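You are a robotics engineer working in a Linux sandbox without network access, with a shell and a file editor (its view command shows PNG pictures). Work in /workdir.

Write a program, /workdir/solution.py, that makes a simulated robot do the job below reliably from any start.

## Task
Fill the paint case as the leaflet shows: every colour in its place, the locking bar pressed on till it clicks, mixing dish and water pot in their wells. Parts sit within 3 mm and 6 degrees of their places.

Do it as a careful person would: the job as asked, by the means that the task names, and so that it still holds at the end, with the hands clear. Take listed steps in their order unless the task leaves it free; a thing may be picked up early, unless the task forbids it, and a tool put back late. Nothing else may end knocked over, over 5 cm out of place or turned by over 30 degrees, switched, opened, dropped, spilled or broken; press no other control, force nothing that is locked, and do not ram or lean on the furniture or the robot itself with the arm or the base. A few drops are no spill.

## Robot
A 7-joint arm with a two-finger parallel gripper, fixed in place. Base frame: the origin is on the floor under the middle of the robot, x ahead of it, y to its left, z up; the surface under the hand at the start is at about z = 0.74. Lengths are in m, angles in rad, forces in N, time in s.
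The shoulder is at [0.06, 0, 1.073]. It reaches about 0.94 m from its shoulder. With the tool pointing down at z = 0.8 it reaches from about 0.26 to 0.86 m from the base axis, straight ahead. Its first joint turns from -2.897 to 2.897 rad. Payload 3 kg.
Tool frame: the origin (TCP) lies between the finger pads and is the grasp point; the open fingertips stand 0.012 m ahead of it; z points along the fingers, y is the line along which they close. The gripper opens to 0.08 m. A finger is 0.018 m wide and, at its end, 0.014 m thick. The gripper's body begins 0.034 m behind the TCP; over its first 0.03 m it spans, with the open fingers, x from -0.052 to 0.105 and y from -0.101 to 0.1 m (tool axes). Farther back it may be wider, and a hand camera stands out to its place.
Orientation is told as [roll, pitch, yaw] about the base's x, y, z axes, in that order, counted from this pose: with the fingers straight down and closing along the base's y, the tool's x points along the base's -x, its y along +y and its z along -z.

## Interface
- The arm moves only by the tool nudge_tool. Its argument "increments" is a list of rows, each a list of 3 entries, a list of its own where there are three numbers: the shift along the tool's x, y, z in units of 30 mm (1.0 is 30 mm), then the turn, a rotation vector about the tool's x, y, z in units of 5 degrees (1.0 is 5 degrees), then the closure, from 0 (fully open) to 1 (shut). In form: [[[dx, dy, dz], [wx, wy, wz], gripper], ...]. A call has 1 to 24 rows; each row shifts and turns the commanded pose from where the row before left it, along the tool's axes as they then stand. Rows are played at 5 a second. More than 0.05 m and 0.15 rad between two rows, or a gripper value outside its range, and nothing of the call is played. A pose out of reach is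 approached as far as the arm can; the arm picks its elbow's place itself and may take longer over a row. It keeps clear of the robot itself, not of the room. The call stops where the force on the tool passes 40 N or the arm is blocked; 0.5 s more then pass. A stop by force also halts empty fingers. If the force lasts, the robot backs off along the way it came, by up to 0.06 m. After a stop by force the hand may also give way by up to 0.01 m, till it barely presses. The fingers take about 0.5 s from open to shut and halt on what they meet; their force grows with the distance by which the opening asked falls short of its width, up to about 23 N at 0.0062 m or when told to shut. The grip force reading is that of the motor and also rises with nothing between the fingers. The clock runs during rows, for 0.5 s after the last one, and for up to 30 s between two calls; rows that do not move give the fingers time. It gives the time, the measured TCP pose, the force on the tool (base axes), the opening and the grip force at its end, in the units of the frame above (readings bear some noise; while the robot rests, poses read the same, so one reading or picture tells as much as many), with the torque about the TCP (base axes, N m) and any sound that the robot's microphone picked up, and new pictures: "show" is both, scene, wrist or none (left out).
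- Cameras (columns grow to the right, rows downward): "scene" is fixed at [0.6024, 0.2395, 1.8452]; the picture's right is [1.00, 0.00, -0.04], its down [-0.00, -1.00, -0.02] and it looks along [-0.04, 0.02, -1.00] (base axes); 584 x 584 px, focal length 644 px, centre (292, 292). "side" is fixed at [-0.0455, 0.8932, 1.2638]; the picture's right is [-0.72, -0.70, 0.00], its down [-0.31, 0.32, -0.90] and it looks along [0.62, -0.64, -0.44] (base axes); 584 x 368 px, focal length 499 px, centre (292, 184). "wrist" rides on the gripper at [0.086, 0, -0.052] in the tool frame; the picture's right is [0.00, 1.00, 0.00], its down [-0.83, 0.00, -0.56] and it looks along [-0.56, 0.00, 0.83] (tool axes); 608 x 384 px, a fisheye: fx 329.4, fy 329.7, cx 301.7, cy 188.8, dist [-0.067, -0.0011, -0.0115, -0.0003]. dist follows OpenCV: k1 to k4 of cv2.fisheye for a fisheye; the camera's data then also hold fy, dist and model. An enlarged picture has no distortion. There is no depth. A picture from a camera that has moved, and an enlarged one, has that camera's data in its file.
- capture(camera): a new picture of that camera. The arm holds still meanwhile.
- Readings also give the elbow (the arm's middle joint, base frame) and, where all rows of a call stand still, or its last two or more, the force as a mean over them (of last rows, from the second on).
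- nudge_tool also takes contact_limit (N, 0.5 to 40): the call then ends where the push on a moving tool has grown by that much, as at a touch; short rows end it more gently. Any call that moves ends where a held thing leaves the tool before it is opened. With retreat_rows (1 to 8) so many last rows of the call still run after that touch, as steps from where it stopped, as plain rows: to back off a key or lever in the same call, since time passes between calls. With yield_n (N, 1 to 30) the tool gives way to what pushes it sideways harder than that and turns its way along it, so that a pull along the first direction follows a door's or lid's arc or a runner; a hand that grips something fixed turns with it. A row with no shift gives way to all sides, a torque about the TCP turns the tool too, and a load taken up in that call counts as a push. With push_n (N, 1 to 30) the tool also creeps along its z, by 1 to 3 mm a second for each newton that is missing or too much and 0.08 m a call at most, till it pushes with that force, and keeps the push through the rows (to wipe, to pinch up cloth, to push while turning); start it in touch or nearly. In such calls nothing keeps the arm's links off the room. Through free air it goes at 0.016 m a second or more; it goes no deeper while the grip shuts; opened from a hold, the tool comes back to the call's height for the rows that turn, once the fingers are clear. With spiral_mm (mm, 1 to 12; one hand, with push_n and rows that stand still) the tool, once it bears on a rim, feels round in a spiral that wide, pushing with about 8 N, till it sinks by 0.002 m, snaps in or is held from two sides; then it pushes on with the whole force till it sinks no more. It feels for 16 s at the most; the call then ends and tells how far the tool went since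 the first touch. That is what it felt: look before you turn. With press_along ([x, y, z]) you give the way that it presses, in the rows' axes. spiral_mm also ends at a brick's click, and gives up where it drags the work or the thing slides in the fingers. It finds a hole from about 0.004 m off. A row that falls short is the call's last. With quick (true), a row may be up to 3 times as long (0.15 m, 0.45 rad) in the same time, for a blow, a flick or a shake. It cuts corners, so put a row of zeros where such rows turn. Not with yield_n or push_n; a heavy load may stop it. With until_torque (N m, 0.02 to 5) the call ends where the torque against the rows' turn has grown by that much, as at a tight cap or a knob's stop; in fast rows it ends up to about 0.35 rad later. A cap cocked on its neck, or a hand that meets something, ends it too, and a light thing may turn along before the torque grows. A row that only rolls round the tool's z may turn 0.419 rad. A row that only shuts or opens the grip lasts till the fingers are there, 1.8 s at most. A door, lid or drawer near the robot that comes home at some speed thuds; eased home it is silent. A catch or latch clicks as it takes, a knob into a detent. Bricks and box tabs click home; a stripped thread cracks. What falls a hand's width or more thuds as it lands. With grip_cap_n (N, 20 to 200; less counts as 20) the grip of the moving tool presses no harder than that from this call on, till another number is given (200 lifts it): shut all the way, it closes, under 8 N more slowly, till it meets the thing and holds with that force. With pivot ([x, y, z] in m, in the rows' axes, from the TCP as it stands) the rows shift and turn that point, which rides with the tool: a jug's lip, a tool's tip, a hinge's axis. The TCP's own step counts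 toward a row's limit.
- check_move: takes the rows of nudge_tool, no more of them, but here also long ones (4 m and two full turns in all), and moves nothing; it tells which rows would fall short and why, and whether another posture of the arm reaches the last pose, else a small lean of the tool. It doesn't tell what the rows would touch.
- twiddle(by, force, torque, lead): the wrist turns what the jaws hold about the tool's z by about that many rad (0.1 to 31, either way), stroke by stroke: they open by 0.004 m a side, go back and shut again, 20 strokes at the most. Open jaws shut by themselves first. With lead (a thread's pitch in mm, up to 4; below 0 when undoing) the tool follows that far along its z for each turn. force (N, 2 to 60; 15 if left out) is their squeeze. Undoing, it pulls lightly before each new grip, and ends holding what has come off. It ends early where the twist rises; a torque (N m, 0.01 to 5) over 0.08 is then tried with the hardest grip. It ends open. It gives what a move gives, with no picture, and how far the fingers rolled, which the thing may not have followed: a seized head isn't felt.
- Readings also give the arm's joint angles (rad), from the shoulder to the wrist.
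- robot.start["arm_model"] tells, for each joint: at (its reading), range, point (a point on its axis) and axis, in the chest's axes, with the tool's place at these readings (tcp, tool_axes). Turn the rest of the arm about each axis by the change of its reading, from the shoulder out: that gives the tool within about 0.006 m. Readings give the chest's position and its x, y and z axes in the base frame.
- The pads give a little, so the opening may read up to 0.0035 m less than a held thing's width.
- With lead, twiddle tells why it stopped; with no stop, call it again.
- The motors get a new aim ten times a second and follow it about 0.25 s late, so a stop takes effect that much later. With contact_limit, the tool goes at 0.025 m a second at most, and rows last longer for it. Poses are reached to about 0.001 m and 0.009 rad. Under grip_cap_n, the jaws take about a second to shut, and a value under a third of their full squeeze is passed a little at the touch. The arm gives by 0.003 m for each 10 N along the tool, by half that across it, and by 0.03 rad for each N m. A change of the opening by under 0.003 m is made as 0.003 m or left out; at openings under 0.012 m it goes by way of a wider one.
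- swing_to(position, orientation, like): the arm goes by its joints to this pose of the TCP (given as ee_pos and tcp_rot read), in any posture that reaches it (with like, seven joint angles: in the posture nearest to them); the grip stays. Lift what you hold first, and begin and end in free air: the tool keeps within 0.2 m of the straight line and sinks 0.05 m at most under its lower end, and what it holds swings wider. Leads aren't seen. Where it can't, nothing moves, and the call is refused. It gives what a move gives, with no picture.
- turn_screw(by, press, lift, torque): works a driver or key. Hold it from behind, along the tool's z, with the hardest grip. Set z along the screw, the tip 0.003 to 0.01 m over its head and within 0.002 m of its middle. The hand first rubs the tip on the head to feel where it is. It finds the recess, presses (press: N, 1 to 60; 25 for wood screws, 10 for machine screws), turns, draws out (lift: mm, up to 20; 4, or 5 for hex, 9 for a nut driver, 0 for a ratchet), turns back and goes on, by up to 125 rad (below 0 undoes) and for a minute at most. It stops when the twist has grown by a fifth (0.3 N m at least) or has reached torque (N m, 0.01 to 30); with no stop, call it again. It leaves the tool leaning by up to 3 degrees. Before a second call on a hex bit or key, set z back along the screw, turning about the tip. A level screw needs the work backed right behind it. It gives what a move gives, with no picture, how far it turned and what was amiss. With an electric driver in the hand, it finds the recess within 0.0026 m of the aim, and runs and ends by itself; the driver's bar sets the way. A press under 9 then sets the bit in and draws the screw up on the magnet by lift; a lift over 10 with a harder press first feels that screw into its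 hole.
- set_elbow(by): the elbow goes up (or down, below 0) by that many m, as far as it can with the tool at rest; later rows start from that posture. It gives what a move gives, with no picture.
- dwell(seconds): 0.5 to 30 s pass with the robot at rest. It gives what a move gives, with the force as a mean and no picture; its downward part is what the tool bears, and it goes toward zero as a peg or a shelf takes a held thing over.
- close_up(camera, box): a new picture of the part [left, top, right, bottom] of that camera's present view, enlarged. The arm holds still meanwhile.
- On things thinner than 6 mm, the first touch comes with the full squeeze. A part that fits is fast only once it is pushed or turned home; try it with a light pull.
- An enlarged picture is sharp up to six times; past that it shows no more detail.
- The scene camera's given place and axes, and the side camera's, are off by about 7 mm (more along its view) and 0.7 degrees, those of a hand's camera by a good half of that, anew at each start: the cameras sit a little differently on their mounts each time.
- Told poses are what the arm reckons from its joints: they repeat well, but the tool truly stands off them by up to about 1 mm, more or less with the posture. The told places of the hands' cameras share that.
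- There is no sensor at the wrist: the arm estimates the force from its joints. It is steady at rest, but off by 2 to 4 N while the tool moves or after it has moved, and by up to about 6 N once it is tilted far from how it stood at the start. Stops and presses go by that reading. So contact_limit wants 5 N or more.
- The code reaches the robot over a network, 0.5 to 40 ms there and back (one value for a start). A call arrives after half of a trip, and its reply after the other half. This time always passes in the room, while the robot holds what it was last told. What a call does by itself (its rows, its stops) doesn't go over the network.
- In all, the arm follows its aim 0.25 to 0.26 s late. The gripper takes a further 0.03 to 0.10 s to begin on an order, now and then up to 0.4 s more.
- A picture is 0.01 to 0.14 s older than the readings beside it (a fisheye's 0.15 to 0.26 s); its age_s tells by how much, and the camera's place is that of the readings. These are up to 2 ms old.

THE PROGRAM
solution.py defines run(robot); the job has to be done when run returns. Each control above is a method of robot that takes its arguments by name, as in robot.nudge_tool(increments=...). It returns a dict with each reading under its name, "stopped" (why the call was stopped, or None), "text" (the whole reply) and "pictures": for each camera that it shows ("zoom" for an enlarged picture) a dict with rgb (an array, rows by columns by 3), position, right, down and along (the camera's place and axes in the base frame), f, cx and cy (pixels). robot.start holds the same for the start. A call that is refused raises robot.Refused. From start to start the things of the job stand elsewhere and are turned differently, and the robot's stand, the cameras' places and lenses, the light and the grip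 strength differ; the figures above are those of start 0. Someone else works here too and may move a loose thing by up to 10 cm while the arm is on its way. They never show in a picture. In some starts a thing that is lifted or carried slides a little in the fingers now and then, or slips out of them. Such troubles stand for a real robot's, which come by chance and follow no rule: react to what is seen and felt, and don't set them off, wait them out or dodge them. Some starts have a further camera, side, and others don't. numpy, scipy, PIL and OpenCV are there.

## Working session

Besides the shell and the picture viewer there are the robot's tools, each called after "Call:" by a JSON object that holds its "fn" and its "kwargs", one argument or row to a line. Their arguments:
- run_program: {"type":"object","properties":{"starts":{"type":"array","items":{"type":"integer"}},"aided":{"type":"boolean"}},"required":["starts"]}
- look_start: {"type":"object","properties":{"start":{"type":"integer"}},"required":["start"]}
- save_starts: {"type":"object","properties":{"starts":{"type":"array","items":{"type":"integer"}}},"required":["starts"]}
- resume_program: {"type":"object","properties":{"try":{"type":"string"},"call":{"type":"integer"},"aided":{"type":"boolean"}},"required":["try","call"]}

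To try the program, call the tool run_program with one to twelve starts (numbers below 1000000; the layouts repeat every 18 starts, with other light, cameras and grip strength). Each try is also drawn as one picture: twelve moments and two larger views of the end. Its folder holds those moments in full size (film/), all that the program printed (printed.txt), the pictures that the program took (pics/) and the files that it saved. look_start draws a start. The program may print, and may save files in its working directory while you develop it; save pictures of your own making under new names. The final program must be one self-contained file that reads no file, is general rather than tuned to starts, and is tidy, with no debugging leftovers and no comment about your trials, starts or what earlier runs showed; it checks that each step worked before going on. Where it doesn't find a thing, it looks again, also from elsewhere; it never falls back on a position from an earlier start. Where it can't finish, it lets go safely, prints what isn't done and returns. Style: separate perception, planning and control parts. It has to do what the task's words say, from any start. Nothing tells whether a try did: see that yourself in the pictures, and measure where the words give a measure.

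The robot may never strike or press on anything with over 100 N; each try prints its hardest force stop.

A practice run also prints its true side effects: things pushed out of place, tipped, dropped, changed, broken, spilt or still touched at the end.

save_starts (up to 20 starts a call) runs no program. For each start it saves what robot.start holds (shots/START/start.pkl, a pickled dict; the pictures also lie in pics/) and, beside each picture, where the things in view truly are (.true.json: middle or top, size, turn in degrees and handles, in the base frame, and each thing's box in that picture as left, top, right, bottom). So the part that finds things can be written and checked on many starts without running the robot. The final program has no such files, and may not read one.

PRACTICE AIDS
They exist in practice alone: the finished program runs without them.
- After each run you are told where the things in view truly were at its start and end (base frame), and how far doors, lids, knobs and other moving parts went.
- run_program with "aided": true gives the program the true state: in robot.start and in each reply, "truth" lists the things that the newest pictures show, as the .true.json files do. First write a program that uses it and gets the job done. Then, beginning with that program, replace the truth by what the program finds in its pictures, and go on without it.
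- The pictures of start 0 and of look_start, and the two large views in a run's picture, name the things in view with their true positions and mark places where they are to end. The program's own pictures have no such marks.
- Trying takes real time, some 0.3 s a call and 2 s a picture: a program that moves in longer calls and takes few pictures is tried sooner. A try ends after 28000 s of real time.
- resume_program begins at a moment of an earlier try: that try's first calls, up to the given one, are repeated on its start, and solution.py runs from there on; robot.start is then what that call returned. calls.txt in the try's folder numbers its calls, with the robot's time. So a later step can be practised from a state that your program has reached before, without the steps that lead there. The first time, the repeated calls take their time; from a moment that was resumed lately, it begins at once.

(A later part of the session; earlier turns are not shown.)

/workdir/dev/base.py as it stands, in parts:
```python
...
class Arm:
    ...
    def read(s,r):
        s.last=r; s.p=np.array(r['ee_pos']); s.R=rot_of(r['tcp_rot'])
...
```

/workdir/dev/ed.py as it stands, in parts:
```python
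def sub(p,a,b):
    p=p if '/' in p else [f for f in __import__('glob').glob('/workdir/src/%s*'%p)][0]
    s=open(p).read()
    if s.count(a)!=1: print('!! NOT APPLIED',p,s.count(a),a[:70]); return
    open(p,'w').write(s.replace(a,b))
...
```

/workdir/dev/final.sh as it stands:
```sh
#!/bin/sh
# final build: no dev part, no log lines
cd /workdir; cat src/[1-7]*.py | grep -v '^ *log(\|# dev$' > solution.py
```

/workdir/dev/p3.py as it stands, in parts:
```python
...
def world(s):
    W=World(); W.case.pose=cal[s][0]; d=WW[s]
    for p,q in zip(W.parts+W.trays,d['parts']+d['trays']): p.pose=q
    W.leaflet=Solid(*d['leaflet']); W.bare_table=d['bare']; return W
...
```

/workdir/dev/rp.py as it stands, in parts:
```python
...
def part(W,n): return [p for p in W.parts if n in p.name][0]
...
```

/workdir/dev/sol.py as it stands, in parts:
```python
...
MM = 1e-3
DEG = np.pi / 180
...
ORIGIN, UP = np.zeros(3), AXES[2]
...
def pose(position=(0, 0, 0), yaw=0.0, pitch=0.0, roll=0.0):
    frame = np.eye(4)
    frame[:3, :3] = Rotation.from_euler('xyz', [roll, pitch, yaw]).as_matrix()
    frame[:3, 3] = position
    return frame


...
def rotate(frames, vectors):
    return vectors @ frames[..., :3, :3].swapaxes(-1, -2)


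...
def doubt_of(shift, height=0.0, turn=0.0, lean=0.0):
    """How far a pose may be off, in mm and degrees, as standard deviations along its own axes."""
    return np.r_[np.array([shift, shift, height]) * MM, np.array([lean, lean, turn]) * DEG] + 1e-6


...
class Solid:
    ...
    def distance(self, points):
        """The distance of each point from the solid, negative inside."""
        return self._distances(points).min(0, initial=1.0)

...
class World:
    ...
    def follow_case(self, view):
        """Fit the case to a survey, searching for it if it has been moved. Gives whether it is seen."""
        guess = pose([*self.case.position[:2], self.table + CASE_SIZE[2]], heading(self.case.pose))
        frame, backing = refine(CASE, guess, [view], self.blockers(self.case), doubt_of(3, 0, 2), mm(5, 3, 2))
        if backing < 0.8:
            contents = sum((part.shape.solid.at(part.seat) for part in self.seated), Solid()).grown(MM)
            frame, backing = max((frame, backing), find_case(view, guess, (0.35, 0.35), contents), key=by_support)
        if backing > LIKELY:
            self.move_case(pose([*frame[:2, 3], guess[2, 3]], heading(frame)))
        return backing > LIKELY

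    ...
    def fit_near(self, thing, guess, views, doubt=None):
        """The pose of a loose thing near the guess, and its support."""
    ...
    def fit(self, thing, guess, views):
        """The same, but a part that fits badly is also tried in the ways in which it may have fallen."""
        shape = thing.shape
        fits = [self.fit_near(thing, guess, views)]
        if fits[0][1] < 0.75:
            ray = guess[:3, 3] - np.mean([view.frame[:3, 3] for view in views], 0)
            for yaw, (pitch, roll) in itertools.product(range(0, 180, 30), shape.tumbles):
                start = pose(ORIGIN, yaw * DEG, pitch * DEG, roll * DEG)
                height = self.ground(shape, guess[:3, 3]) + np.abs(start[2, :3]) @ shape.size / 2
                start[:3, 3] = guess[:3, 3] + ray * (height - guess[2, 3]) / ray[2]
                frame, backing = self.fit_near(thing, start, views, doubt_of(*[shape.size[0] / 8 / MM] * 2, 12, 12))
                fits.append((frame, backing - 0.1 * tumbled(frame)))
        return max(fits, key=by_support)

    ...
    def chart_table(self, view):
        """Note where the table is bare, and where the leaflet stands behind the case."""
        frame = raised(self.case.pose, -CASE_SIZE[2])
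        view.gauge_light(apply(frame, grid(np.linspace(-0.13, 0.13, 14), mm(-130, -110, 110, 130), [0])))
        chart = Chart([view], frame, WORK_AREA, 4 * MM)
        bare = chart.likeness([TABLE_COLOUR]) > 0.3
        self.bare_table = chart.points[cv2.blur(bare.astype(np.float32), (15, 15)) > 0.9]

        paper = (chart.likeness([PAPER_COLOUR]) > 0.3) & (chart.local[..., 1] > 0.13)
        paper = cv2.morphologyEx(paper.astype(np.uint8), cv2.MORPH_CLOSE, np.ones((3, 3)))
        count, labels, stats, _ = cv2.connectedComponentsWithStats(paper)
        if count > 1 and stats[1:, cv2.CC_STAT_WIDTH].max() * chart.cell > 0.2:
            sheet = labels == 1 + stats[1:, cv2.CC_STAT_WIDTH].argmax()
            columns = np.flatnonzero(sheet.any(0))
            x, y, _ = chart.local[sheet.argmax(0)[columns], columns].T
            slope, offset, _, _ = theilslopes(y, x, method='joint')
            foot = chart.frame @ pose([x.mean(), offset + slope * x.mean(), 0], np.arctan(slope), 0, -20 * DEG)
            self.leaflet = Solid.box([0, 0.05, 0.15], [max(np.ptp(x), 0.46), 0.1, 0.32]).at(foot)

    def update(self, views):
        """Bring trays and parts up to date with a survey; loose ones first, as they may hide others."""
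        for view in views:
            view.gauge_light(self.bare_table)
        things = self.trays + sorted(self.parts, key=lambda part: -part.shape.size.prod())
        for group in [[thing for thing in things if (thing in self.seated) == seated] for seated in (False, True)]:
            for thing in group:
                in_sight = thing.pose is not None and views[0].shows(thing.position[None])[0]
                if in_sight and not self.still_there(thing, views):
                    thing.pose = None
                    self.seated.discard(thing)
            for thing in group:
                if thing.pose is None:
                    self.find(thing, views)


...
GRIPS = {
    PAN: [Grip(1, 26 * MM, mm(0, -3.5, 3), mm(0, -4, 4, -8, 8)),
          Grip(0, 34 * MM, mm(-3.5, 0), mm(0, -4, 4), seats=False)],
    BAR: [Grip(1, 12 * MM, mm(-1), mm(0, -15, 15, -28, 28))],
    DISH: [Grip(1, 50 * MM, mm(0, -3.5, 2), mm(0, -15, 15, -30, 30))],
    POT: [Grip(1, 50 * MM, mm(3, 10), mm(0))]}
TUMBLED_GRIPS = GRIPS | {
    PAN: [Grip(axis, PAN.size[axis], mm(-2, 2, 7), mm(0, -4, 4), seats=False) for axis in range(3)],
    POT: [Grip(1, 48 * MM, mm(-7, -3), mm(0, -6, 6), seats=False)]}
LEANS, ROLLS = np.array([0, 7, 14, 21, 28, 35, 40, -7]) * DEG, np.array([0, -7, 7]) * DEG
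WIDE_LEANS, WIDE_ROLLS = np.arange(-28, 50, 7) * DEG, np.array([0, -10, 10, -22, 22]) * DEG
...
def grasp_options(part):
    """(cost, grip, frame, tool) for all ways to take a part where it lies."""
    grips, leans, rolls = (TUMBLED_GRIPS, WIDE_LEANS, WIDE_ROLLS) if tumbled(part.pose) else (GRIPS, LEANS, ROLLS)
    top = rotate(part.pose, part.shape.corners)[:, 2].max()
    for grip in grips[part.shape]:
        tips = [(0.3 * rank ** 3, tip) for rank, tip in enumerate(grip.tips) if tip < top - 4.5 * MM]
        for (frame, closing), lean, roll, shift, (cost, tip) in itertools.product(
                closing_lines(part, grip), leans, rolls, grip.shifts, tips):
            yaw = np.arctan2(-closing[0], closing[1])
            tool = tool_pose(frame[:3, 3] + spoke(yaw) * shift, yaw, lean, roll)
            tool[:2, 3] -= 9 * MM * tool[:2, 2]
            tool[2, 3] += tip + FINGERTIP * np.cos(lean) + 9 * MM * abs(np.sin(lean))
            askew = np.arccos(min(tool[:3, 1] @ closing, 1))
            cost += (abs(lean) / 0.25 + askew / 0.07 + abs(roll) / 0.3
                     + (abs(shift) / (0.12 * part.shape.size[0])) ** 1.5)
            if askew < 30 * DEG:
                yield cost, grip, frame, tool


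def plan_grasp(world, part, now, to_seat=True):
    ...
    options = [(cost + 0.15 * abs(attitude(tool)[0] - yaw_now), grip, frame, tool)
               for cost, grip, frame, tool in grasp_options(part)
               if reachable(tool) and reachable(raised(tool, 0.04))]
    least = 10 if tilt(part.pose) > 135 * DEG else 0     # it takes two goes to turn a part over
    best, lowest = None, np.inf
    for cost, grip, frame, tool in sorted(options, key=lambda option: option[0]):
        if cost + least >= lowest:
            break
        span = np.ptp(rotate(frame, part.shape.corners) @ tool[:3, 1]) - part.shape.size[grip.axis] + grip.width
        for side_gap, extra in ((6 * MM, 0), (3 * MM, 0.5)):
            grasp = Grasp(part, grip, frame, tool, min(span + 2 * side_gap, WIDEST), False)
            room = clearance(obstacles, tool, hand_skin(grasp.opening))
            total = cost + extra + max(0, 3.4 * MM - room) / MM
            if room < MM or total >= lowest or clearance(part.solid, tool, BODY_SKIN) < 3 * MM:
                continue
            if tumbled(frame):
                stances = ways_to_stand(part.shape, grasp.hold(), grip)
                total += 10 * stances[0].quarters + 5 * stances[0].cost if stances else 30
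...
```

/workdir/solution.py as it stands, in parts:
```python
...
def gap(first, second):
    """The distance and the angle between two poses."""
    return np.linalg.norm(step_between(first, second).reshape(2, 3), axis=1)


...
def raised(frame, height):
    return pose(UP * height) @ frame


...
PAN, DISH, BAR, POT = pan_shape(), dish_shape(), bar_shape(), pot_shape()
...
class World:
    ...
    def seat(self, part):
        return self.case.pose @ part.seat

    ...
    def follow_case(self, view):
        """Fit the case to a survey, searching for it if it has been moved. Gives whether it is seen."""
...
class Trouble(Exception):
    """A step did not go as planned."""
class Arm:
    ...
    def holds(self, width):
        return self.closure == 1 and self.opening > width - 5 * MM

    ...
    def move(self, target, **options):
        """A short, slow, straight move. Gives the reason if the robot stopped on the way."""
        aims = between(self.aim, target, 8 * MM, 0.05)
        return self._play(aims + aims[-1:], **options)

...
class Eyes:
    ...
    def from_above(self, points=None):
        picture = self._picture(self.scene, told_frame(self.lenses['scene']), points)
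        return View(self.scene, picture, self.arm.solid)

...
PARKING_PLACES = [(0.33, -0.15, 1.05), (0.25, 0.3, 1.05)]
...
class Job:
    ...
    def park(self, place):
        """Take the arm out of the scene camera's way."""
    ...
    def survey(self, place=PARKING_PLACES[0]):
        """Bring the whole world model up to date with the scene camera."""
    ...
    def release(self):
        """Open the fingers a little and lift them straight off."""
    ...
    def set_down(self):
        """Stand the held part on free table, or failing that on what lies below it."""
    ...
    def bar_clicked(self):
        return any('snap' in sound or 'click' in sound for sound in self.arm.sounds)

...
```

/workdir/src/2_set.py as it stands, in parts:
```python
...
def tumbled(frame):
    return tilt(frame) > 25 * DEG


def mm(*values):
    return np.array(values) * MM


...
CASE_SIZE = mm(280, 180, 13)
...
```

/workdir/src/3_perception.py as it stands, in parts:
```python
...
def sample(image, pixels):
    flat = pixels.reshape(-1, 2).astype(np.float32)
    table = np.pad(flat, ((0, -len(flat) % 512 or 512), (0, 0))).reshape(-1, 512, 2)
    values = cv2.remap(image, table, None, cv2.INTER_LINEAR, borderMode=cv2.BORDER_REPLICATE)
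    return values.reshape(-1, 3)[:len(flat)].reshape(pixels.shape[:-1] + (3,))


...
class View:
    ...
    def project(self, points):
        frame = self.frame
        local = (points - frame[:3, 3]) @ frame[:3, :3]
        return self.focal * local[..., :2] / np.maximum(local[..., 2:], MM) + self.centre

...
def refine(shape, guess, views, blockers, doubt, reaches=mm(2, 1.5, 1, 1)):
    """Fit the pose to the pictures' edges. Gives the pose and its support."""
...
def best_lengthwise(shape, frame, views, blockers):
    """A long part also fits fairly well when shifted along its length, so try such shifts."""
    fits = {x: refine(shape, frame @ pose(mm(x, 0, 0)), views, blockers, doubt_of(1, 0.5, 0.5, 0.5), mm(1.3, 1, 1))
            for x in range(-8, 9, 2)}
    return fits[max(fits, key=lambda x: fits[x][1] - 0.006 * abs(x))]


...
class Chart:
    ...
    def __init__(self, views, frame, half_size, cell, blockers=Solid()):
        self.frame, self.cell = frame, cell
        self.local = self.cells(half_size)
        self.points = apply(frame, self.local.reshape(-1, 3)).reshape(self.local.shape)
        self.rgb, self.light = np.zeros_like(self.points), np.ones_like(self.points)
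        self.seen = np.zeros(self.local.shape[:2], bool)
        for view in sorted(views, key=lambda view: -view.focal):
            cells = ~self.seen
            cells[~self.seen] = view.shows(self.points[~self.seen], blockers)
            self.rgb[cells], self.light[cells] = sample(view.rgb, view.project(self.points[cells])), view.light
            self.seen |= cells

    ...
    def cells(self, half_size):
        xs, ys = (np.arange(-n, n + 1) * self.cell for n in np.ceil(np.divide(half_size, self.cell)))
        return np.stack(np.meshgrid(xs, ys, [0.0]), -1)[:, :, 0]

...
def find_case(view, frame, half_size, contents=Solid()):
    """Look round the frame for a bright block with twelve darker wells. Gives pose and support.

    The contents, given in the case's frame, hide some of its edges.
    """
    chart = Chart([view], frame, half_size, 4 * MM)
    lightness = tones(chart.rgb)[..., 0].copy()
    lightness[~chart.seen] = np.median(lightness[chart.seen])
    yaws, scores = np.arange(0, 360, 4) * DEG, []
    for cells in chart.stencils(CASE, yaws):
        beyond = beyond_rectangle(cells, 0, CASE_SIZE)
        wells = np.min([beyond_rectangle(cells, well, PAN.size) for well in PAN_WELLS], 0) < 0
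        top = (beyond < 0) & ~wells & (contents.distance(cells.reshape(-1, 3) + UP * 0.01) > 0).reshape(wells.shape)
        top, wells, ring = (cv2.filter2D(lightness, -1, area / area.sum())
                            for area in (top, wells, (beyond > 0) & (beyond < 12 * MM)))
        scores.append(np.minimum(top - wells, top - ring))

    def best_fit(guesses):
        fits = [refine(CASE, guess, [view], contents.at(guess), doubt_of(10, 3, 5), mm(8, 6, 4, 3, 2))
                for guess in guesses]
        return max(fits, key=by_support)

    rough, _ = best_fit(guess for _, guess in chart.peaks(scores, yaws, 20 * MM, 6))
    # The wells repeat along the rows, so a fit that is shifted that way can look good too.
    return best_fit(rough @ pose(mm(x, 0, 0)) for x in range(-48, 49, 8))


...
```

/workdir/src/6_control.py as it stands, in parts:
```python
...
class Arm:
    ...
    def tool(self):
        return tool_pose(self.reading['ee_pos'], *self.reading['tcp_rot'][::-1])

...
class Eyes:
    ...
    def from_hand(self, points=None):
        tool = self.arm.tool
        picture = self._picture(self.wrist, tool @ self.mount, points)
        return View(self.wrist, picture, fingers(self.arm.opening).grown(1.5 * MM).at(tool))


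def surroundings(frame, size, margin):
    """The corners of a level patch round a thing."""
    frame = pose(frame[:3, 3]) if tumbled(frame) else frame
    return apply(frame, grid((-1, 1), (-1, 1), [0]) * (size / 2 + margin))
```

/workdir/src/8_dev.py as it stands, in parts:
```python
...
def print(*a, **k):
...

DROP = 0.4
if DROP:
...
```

```bash
cd /workdir && sed -n 1460,1850p solution.py
```

```text
# ======================================================================================
# The job
# ======================================================================================

PARKING_PLACES = [(0.33, -0.15, 1.05), (0.25, 0.3, 1.05)]
SWING_HEIGHT = 1.0
CASE_HEIGHT = 0.74 + CASE_SIZE[2]   # roughly, until it is measured
CALIBRATION_VIEWS = [               # the tool's position, yaw and lean in the case's frame
    (mm(0, -10, 160), 90, 0), (mm(60, -20, 100), 0, 0), (mm(-60, -20, 100), 180, 0),
    (mm(0, -60, 120), 258, 25), (mm(0, -60, 85), 90, 22)]
HIGH_LOOK, LOW_LOOK, HOVER = 90 * MM, 40 * MM, 32 * MM
TRIES_PER_PART = 20


class Job:
    def __init__(self, robot):
        self.arm = Arm(robot)
        self.eyes = Eyes(robot, self.arm)
        self.world = World()
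        self.grasp = None   # set while the fingers hold a part
        self.hold = None    # that part's pose in the tool's frame

    # ------------------------------------------------------------------ getting about

    def go(self, goal):
        """Travel to a pose, clear of all that is known; a held part is carried low."""
        if self.grasp:
            part = self.grasp.part
            body = apply(self.hold, part.shape.solid.skin(8 * MM))
            skin = np.vstack([hand_skin(self.arm.opening), body])
            lift = self.arm.tool[2, 3] - apply(self.arm.tool, body)[:, 2].min() + 36 * MM
            route = plan_route(self.world, self.arm.aim, goal, skin, lift, part)
        else:
            route = plan_route(self.world, self.arm.aim, goal, hand_skin(self.arm.opening), 0.1)
        if route is None:
            raise Trouble('there is no free way for the arm')
        self.arm.travel(route, 0.03 if self.grasp else 0.045)
        self.arm.raise_elbow()

    def park(self, place):
        """Take the arm out of the scene camera's way."""
        now = self.arm.aim
        turn = np.clip(attitude(now)[0] - bearing(now[:3, 3]), -0.5, 2.1)
        goal = tool_pose(place, turn + bearing(place))
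        try:
            if self.world.table is None:
                self.arm.travel([raised(now, max(0, 0.9 - now[2, 3])), goal])
                self.arm.raise_elbow()
            else:
                self.go(goal)
        except Trouble:
            with suppress(Trouble):
                self.arm.travel([raised(self.arm.aim, max(0, SWING_HEIGHT - self.arm.aim[2, 3]))])
            if self.arm.tool[2, 3] < SWING_HEIGHT - 0.05:
                raise
            self.arm.swing(goal)
        if self.arm.cramped:
            with suppress(Trouble):
                self.arm.swing(goal)

    # ------------------------------------------------------------------ looking

    def set_up(self, place):
        """Find the case, and calibrate both cameras on it."""
        world, eyes = self.world, self.eyes
        self.park(place)
        rough, backing = find_case(eyes.from_above(), pose([0.6, 0, CASE_HEIGHT]), (0.45, 0.75))
        if backing < LIKELY:
            raise Trouble('the case is not in sight')
        above = eyes.from_above(surroundings(rough, CASE_SIZE, 0.02))
        seen, _ = refine(CASE, rough, [above], Solid(), doubt_of(5, 0, 3), mm(4, 3, 2, 1))
        rough = pose([*seen[:2, 3], CASE_HEIGHT], heading(seen))

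        views, sightings = [], []
        eyes.wrist.correction = np.eye(4)
        for position, yaw, lean in CALIBRATION_VIEWS:
            tool = rough @ tool_pose(position, yaw * DEG, lean * DEG)
            if reachable(tool):
                self.arm.travel([tool])
                self.arm.raise_elbow()
                view = eyes.from_hand(surroundings(rough, CASE_SIZE, 0.02))
                frame, backing = max((find_case(view, raised(rough, height), (0.19, 0.14))
                                      for height in mm(0, -12, 12)), key=by_support)
                if backing > SURE:
                    views.append(view)
                    sightings.append(frame)
        if len(views) < 3:
            raise Trouble('the wrist camera does not see the case')
        case = reconcile(eyes.wrist, views, sightings)
        case, backing = calibrate(eyes.wrist, case, views, Solid(), doubt_of(20, 20, 5))
        if backing < SURE:
            raise Trouble('the views of the case do not agree')
        eyes.scene.correction = inv(above.told) @ case @ inv(seen) @ above.frame
        calibrate(eyes.scene, case, [above], Solid(), doubt_of(0))
        world.table = case[2, 3] - CASE_SIZE[2]
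        world.move_case(case)

    def survey(self, place=PARKING_PLACES[0]):
        """Bring the whole world model up to date with the scene camera."""
        world, eyes = self.world, self.eyes
        self.park(place)
        wide = eyes.from_above()
        if not world.follow_case(wide):
            raise Trouble('the case is not in sight')
        world.chart_table(wide)
        zones = [world.case.pose @ pose(mm(x, -25, 0)) for x in (-290, 0, 290)]
        world.update([wide] + [eyes.from_above(surroundings(zone, mm(300, 380, 0), 0)) for zone in zones])

    def hunt(self, part):
        """Look for a missing part with the arm parked elsewhere, then with the wrist camera."""
        self.survey(PARKING_PLACES[1])
        for x in (0, -0.25, 0.25):
            tool = self.world.case.pose @ tool_pose([x, -0.2, 0.2], np.pi / 2)
            if part.pose is None and reachable(tool):
                self.go(tool)
                view = self.eyes.from_hand(surroundings(self.world.case.pose @ pose([x, 0, 0]), CASE_SIZE, 0.1))
                view.gauge_light(self.world.bare_table)
                self.world.find(part, [view])
        if part.pose is None:
            self.world.refuted.clear()
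            raise Trouble('it is not in sight')

    def measure_hold(self, view):
        """Fit the held part's pose in the tool's frame. Gives whether it was seen."""
        tool, shape = self.arm.tool, self.grasp.part.shape
        square = self.arm.opening < self.grasp.grip.width + MM
        frame, backing = fit_held(shape, tool, self.hold, view, square)
        if backing > shape.likely:
            self.hold = inv(tool) @ frame
        return backing > shape.likely

    def look_at_held(self, margin):
        self.check_hold()
        part = self.grasp.part
        part.pose = self.arm.tool @ self.hold
        return self.eyes.from_hand(surroundings(part.pose, part.shape.size, margin))

    def check_hold(self):
        if not self.arm.holds(self.grasp.grip.width):
            raise Trouble('it is not in the fingers')

    def measure_case(self, view):
        case = self.world.case
        blockers = self.world.blockers(case)
        frame, backing = refine(CASE, case.pose, [view], blockers, doubt_of(3, 1, 1.5), mm(4, 3, 2, 1, 1))
        if backing < SURE + 0.1:
            guess = search(CASE, case.pose, [view], doubt_of(4, 0, 2))
            shifted = refine(CASE, guess, [view], blockers, doubt_of(3, 1, 1.5), mm(3, 2, 1, 1))
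            frame, backing = max((frame, backing), shifted, key=by_support)
        if backing < SURE:
            raise Trouble('the case is not where it was')
        self.world.move_case(frame)

    # ------------------------------------------------------------------ handling

    def measure_loose(self, part, views):
        """Fit a part that lies under the hand to the wrist camera's views; the last one counts most."""
        world = self.world
        frame, _ = world.fit(part, part.pose, views)
        frame, backing = refine(part.shape, frame, views[-1:], world.blockers(part), level_doubt(frame, 1, 1))
        if part.shape is BAR:
            frame, backing = best_lengthwise(BAR, frame, views[-1:], world.blockers(part))
        if backing < part.shape.likely - (0.15 if len(views) == 1 else 0):
            world.doubt_place(part, for_good=backing < 0.25)
            raise Trouble('it is not where it was')
        part.pose = paint_side_up(frame, views) if part.shape is PAN else frame

    def inspect(self, part):
        """Measure a part that lies awkwardly from two sides."""
        views = []
        self.arm.open_to(0.06)
        for tool in plan_looks(self.world, part, self.arm.opening):
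            with suppress(Trouble):
                self.go(tool)
                views.append(self.eyes.from_hand(surroundings(part.pose, part.shape.size, 40 * MM)))
            if len(views) == 2:
                break
        if views:
            self.measure_loose(part, views)

    def approach(self, grasp, to_seat):
        """Come down over a part, measuring it twice. Gives the grasp that suits the measurement."""
        part, views = grasp.part, []
        for height, margin in ((HIGH_LOOK, 60 * MM), (LOW_LOOK, 30 * MM)):
            self.arm.open_to(grasp.opening)
            self.go(raised(grasp.tool, height))
            views.append(self.eyes.from_hand(surroundings(part.pose, part.shape.size, margin)))
            self.measure_loose(part, views)
            grasp = plan_grasp(self.world, part, self.arm.aim, to_seat)
            if grasp is None:
                raise Trouble('the fingers have no room')
        return grasp

    def take(self, grasp):
        arm = self.arm
        arm.open_to(grasp.opening)
        if not in_line(arm.aim, grasp.tool):
            self.go(raised(grasp.tool, LOW_LOOK))
        arm.settle(raised(grasp.tool, 0.75 * LOW_LOOK))
        if arm.move(grasp.tool, contact_limit=8) or arm.height_over(grasp.tool) > 2 * MM:
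            raise Trouble('the fingers met something on the way down')
        arm.shut()
        grasp.tool = arm.tool
        self.grasp, self.hold = grasp, grasp.hold()
        self.world.refuted.clear()
        self.check_hold()
        arm.move(raised(grasp.tool, HOVER))
        self.check_hold()

    def release(self):
        """Open the fingers a little and lift them straight off."""
        arm = self.arm
        if self.grasp:
            self.grasp.part.pose = arm.tool @ self.hold
            arm.open_to(max(arm.opening, self.grasp.grip.width) + 2 * RELEASE_GAP)
            self.grasp = None
        arm.travel([raised(arm.aim, LOW_LOOK)], 0.012)

    def set_down(self):
        """Stand the held part on free table, or failing that on what lies below it."""
        grasp, arm = self.grasp, self.arm
        target = plan_set_down(self.world, grasp.part, self.hold, grasp.grip, arm.aim)
        if target is None:
            target = raised(arm.aim, self.world.table - arm.aim[2, 3] + FINGERTIP)
        else:
            self.go(raised(target, HOVER))
        self.check_hold()
        arm.move(target, contact_limit=6)
        self.release()
        grasp.part.pose = self.world.laid_flat(grasp.part.shape, grasp.part.pose)

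    def line_up(self):
        """Bring the held part just over its seat. Gives the tool's pose when seated, or None."""
        world, arm, grasp = self.world, self.arm, self.grasp
        part, low = grasp.part, False
        target = plan_seating(world, part, self.hold, grasp.grip, arm.aim)
        for _ in range(6):
            if target is None:
                break
            if low:
                arm.settle(raised(target, WELL_DEPTH + 3 * MM))
            else:
                self.go(raised(target, HOVER))
            view = self.look_at_held(45 * MM)
            if not self.measure_hold(view):
                break
            part.pose = arm.tool @ self.hold
            self.measure_case(view)
            before, target = target, plan_seating(world, part, self.hold, grasp.grip, arm.aim)
            if target is None:
                break
            shift, turn = gap(before, target)
            if low and shift < 2.5 * MM and turn < 2.5 * DEG:
                arm.settle(raised(target, WELL_DEPTH + 3 * MM))
                return target
            low = not low and shift < 4 * MM and turn < 4 * DEG
        return None

    def lower_into_seat(self, target):
        """Go down in two steps, and feel for the opening if the part bears on the rim."""
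        arm, bar = self.arm, self.grasp.part.shape is BAR
        for height in [WELL_DEPTH / 2] if bar else [WELL_DEPTH / 2, 0]:
            stage = raised(target, height)
            stopped = arm.move(stage)
            self.check_hold()
            if stopped or arm.height_over(stage) > 1.6 * MM:
                arm.feel_for_hole()
                self.check_hold()
                if arm.height_over(stage) > 2 * MM:
                    return False
                target = raised(arm.tool, -arm.height_over(target))
        return self.press_till_click(target) if bar else True

    def press_till_click(self, target):
        arm = self.arm
        for depth in np.arange(0, 22, 2) * MM:
            stopped = arm.move(raised(target, -depth))
            if stopped or self.bar_clicked() or arm.upward_force > 33:
                break
        arm.move(raised(target, arm.height_over(target)))
        return self.bar_clicked()

    def bar_clicked(self):
        return any('snap' in sound or 'click' in sound for sound in self.arm.sounds)

    def check_seat(self, part):
        """Measure a part under the hand against its seat, and note it if it sits there."""
        world, shape = self.world, part.shape
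        view = self.eyes.from_hand(surroundings(part.pose, shape.size, 45 * MM))
        self.measure_case(view)
        seat, blockers = world.seat(part), world.blockers(part)
        level, level_support = refine(shape, seat, [view], blockers, doubt_of(1, 0.3, 2), mm(1.5, 1, 1))
        guess = search(shape, raised(seat, 1.5 * MM), [view], shape.doubt / 2)
        free, free_support = refine(shape, guess, [view], blockers, shape.doubt / 2)
        proud = free_support > level_support + 0.1 and free[2, 3] > seat[2, 3] + 1.3 * MM
        if proud or level_support < shape.likely + 0.1 or gap(seat, level)[0] > 2.5 * MM:
            return False
        if shape is PAN and tumbled(paint_side_up(level, [view])):
            part.pose = level @ pose(roll=np.pi)
            return False
        world.seated.add(part)
        part.pose = seat
        return True

    def seat_held(self):
        part = self.grasp.part
        self.arm.sounds.clear()
        for _ in range(3):
            target = self.line_up()
            if target is None:
                return False
            if self.lower_into_seat(target):
                self.release()
                if not self.check_seat(part):
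                    raise Trouble('it does not sit in its place')
                return True
        return False

    def advance(self, part):
        """One pick and place toward seating the part."""
        if part.pose is None:
            self.hunt(part)
        if tumbled(part.pose) or plan_grasp(self.world, part, self.arm.aim, to_seat=False) is None:
            self.inspect(part)
        grasp = plan_step(self.world, part, self.arm.aim)
        if grasp is None:
            self.world.doubt_place(part, for_good=True)
            raise Trouble('the fingers have no room')
        grasp = self.approach(grasp, to_seat=grasp.part is part)
        if grasp.part is part and gap(part.pose, self.world.seat(part))[0] < 4 * MM and not tumbled(part.pose):
            if (part.shape is not BAR or self.bar_clicked()) and self.check_seat(part):
                return
        self.take(grasp)
        measured = self.measure_hold(self.look_at_held(15 * MM))
        if not (grasp.direct and measured and self.seat_held()):
            self.set_down()
            print(f'{grasp.part.name}: set down on the table')

    def let_go(self):
        """After a trouble: put down what is held, and lift the hand clear."""
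        try:
            if self.grasp and self.arm.holds(self.grasp.grip.width):
                self.set_down()
                return
        except Trouble:
            if self.arm.holds(self.grasp.grip.width):
                self.arm.move(raised(self.arm.aim, self.world.table - self.arm.aim[2, 3]), contact_limit=6)
        self.release()

    # ------------------------------------------------------------------ the whole

    def left_to_do(self):
        return [part for part in self.world.parts if part not in self.world.seated]

    def cycle(self, count):
        """Survey, then work on the next part. Gives False once the survey shows all parts seated."""
        if self.world.table is None:
            self.set_up(PARKING_PLACES[count % 2])
        self.survey()
        if not self.left_to_do():
            return False
        part = self.left_to_do()[0]
        self.advance(part)
        if part in self.world.seated:
            print(f'{part.name}: seated')
        return True

    def run(self):
        tries = Counter()
        while max(tries.values(), default=0) < TRIES_PER_PART:
            step = next((part.name for part in self.left_to_do()), 'last check')
            try:
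                if not self.cycle(tries[step]):
                    return
            except Trouble as trouble:
                print(f'{step}: {trouble}')
                with suppress(Trouble):
                    self.let_go()
            tries[step] += 1
        with suppress(Trouble):
            self.park(PARKING_PLACES[0])


def run(robot):
    job = Job(robot)
    job.run()
    left = [part.name for part in job.left_to_do()]
    print('Not done: ' + ', '.join(left) if left else 'The case is filled and the bar has clicked.')
```

```bash
cd /workdir && cat dev/ed.py && cat > /tmp/e.py <<'EOF'
import sys; sys.path.insert(0,'dev')
from ed import sub
sub('3',"""    fits = {x: refine(shape, frame @ pose(mm(x, 0, 0)), views, blockers, doubt_of(1, 0.5, 0.5, 0.5), mm(1.3, 1, 1))
""","""    doubt = doubt_of(1, 0.5, 0.5, 0.5)
    fits = {x: refine(shape, frame @ pose(mm(x, 0, 0)), views, blockers, doubt, mm(1.3, 1, 1))
""")
sub('3',"""            self.rgb[cells], self.light[cells] = sample(view.rgb, view.project(self.points[cells])), view.light
""","""            self.rgb[cells] = sample(view.rgb, view.project(self.points[cells]))
            self.light[cells] = view.light
""")
sub('3',"""        top = (beyond < 0) & ~wells & (contents.distance(cells.reshape(-1, 3) + UP * 0.01) > 0).reshape(wells.shape)
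        top, wells, ring = (cv2.filter2D(lightness, -1, area / area.sum())
                            for area in (top, wells, (beyond > 0) & (beyond < 12 * MM)))
""","""        uncovered = (contents.distance(cells.reshape(-1, 3) + UP * 0.01) > 0).reshape(wells.shape)
        areas = (beyond < 0) & ~wells & uncovered, wells, (beyond > 0) & (beyond < 12 * MM)
        top, wells, ring = (cv2.filter2D(lightness, -1, area / area.sum()) for area in areas)
""")
sub('4',"""            frame, backing = max((frame, backing), find_case(view, guess, (0.35, 0.35), contents), key=by_support)
""","""            elsewhere = find_case(view, guess, (0.35, 0.35), contents)
            frame, backing = max((frame, backing), elsewhere, key=by_support)
""")
sub('4',"""                frame, backing = self.fit_near(thing, start, views, doubt_of(*[shape.size[0] / 8 / MM] * 2, 12, 12))
""","""                frame, backing = self.fit_near(thing, start, views, doubt)
""")
sub('4',"""            ray = guess[:3, 3] - np.mean([view.frame[:3, 3] for view in views], 0)
""","""            ray = guess[:3, 3] - np.mean([view.frame[:3, 3] for view in views], 0)
            doubt = doubt_of(*[shape.size[0] / 8 / MM] * 2, 12, 12)
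""")
sub('4',"""            foot = chart.frame @ pose([x.mean(), offset + slope * x.mean(), 0], np.arctan(slope), 0, -20 * DEG)
""","""            middle = x.mean(), offset + slope * x.mean(), 0
            foot = chart.frame @ pose(middle, np.arctan(slope), 0, -20 * DEG)
""")
sub('4',"""        for group in [[thing for thing in things if (thing in self.seated) == seated] for seated in (False, True)]:
""","""        loose = [thing for thing in things if thing not in self.seated]
        for group in loose, [thing for thing in things if thing in self.seated]:
""")
sub('5',"""    grips, leans, rolls = (TUMBLED_GRIPS, WIDE_LEANS, WIDE_ROLLS) if tumbled(part.pose) else (GRIPS, LEANS, ROLLS)
""","""    grips, leans, rolls = GRIPS, LEANS, ROLLS
    if tumbled(part.pose):
        grips, leans, rolls = TUMBLED_GRIPS, WIDE_LEANS, WIDE_ROLLS
""")
sub('5',"""        span = np.ptp(rotate(frame, part.shape.corners) @ tool[:3, 1]) - part.shape.size[grip.axis] + grip.width
""","""        extent = np.ptp(rotate(frame, part.shape.corners) @ tool[:3, 1])
        span = grip.width + extent - part.shape.size[grip.axis]
""")
sub('7',"""                view = self.eyes.from_hand(surroundings(self.world.case.pose @ pose([x, 0, 0]), CASE_SIZE, 0.1))
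""","""                zone = self.world.case.pose @ pose([x, 0, 0])
                view = self.eyes.from_hand(surroundings(zone, CASE_SIZE, 0.1))
""")
EOF
python /tmp/e.py; grep -n "if grasp.part is part" -A4 src/7_job.py; grep -n "log(\|# dev" src/[1-7]*.py | grep -v "np.log" | wc -l
```

```text
def sub(p,a,b):
    p=p if '/' in p else [f for f in __import__('glob').glob('/workdir/src/%s*'%p)][0]
    s=open(p).read()
    if s.count(a)!=1: print('!! NOT APPLIED',p,s.count(a),a[:70]); return
    open(p,'w').write(s.replace(a,b))
def cut(p,a,b,new):
    p=p if '/' in p else [f for f in __import__('glob').glob('/workdir/src/%s*'%p)][0]
    s=open(p).read(); i=s.index(a); j=s.index(b,i+1) if b else len(s); open(p,'w').write(s[:i]+new+s[j:])
346:        if grasp.part is part and gap(part.pose, self.world.seat(part))[0] < 4 * MM and not tumbled(part.pose):
347-            if (part.shape is not BAR or self.bar_clicked()) and self.check_seat(part):
348-                return
349-        self.take(grasp)
350-        measured = self.measure_hold(self.look_at_held(15 * MM))
19
```

```bash
cd /workdir && grep -n "def survey" -A16 src/7_job.py && grep -n "def let_go" -A12 src/7_job.py && grep -n "survey\|let_go" src/8_dev.py dev/*.py | head
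```

```text
102:    def survey(self, place=PARKING_PLACES[0]):
103-        """Bring the whole world model up to date with the scene camera."""
104-        world, eyes = self.world, self.eyes
105-        self.park(place)
106-        wide = eyes.from_above()
107-        if not world.follow_case(wide):
108-            raise Trouble('the case is not in sight')
109-        world.chart_table(wide)
110-        zones = [world.case.pose @ pose(mm(x, -25, 0)) for x in (-290, 0, 290)]
111-        world.update([wide] + [eyes.from_above(surroundings(zone, mm(300, 380, 0), 0)) for zone in zones])
112-
113-    def hunt(self, part):
114-        """Look for a missing part with the arm parked elsewhere, then with the wrist camera."""
115-        self.survey(PARKING_PLACES[1])
116-        for x in (0, -0.25, 0.25):
117-            tool = self.world.case.pose @ tool_pose([x, -0.2, 0.2], np.pi / 2)
118-            if part.pose is None and reachable(tool):
355:    def let_go(self):
356-        """After a trouble: put down what is held, and lift the hand clear."""
357-        try:
358-            if self.grasp and self.arm.holds(self.grasp.grip.width):
359-                self.set_down()
360-                return
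361-        except Trouble:
362-            if self.arm.holds(self.grasp.grip.width):
363-                self.arm.move(raised(self.arm.aim, self.world.table - self.arm.aim[2, 3]), contact_limit=6)
364-        self.release()
365-
366-    # ------------------------------------------------------------------ the whole
367-
dev/collect.py:40:        pic('survey','scene',np.clip(np.r_[q.min(0),q.max(0)],0,584))
dev/sol.py:3:The program repeats one cycle until every part is seated: survey the table, take the next part of
dev/sol.py:792:        """Fit the case to a survey, searching for it if it has been moved. Gives whether it is seen."""
dev/sol.py:879:        """Check a thing against a survey, and follow it if it has shifted a little."""
dev/sol.py:949:        """Bring trays and parts up to date with a survey; loose ones first, as they may hide others."""
dev/sol.py:1566:    def survey(self, place=PARKING_PLACES[0]):
dev/sol.py:1579:        self.survey(PARKING_PLACES[1])
dev/sol.py:1815:    def let_go(self):
dev/sol.py:1832:        """Survey, then work on the next part. Gives False once the survey shows all parts seated."""
dev/sol.py:1835:        self.survey()
```

```bash
cd /workdir && cat > /tmp/e.py <<'EOF'
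import sys; sys.path.insert(0,'dev')
from ed import sub
sub('7','''    def survey(self, place=PARKING_PLACES[0]):
        """Bring the whole world model up to date with the scene camera."""
        world, eyes = self.world, self.eyes
        self.park(place)
        wide = eyes.from_above()
        if not world.follow_case(wide):
            raise Trouble('the case is not in sight')
''','''    def survey(self, places=PARKING_PLACES):
        """Bring the whole world model up to date with the scene camera."""
        world, eyes = self.world, self.eyes
        for place in places:
            self.park(place)
            wide = eyes.from_above()
            if world.follow_case(wide):
                break
        else:
            raise Trouble('the case is not in sight')
''')
sub('7',"self.survey(PARKING_PLACES[1])","self.survey(PARKING_PLACES[::-1])")
sub('7','''        try:
            if self.grasp and self.arm.holds(self.grasp.grip.width):
                self.set_down()
                return
        except Trouble:
            if self.arm.holds(self.grasp.grip.width):
                self.arm.move(raised(self.arm.aim, self.world.table - self.arm.aim[2, 3]), contact_limit=6)
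        self.release()
''','''        if self.holding:
            with suppress(Trouble):
                self.set_down()
                return
        if self.holding:
            self.arm.move(raised(self.arm.aim, self.world.table - self.arm.aim[2, 3]), contact_limit=6)
        self.release()
''')
sub('7','''        if not self.arm.holds(self.grasp.grip.width):
            raise Trouble('it is not in the fingers')
''','''        if not self.holding:
            raise Trouble('it is not in the fingers')
''')
sub('7','''        self.hold = None    # that part's pose in the tool's frame
''','''        self.hold = None    # that part's pose in the tool's frame

    @property
    def holding(self):
        return self.grasp is not None and self.arm.holds(self.grasp.grip.width)
''')
sub('7','''        if grasp.part is part and gap(part.pose, self.world.seat(part))[0] < 4 * MM and not tumbled(part.pose):
            if (part.shape is not BAR or self.bar_clicked()) and self.check_seat(part):
                return
''','''        if grasp.part is part and self.seems_seated(part) and self.check_seat(part):
            return
''')
sub('7','''    def check_seat(self, part):
''','''    def seems_seated(self, part):
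        near = gap(part.pose, self.world.seat(part))[0] < 4 * MM and not tumbled(part.pose)
        return near and (part.shape is not BAR or self.bar_clicked())

    def check_seat(self, part):
''')
EOF
python /tmp/e.py; sed -i 's/^DROP = 0.4/DROP = 0.0/' src/8_dev.py; sh dev/final.sh; awk 'length>110{print FILENAME": "FNR": "length}' solution.py; python - <<'EOF'
import ast,re,collections
src=open('/workdir/solution.py').read()
t=ast.parse(src)
names=collections.Counter(re.findall(r'[A-Za-z_]\w*',re.sub(r'#.*|"""[\s\S]*?"""','',src)))
defs=set()
for n in ast.walk(t):
    if isinstance(n,(ast.FunctionDef,ast.ClassDef)): defs.add(n.name)
    if isinstance(n,ast.Name) and isinstance(n.ctx,ast.Store): defs.add(n.id)
    if isinstance(n,ast.Attribute) and isinstance(n.ctx,ast.Store): defs.add(n.attr)
    if isinstance(n,ast.alias): defs.add(n.asname or n.name)
print('once:',[d for d in defs if names[d]<2])
# unused locals / args
for f in ast.walk(t):
    if isinstance(f,ast.FunctionDef):
        st={n.id for n in ast.walk(f) if isinstance(n,ast.Name) and isinstance(n.ctx,ast.Store)}|{a.arg for a in f.args.args}
        ld={n.id for n in ast.walk(f) if isinstance(n,ast.Name) and isinstance(n.ctx,ast.Load)}
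        u=st-ld-{'_','self'}
        if u: print(f.name,u)
import builtins
ld={n.id for n in ast.walk(t) if isinstance(n,ast.Name) and isinstance(n.ctx,ast.Load)}
args={a.arg for f in ast.walk(t) if isinstance(f,(ast.FunctionDef,ast.Lambda)) for a in f.args.args+([f.args.vararg] if f.args.vararg else [])+([f.args.kwarg] if f.args.kwarg else [])}
ex={h.name for h in ast.walk(t) if isinstance(h,ast.ExceptHandler)}
print('undefined',ld-defs-args-ex-set(dir(builtins)))
EOF
python -c "import solution; print('ok')"; rm -rf __pycache__
```

```text
once: ['__add__']
undefined set()
ok
```

```bash
cd /workdir; cp -r src dev/src_v028; md5sum solution.py
```

```text
b21036389e588fbbc0799a52bafc549a  solution.py
```

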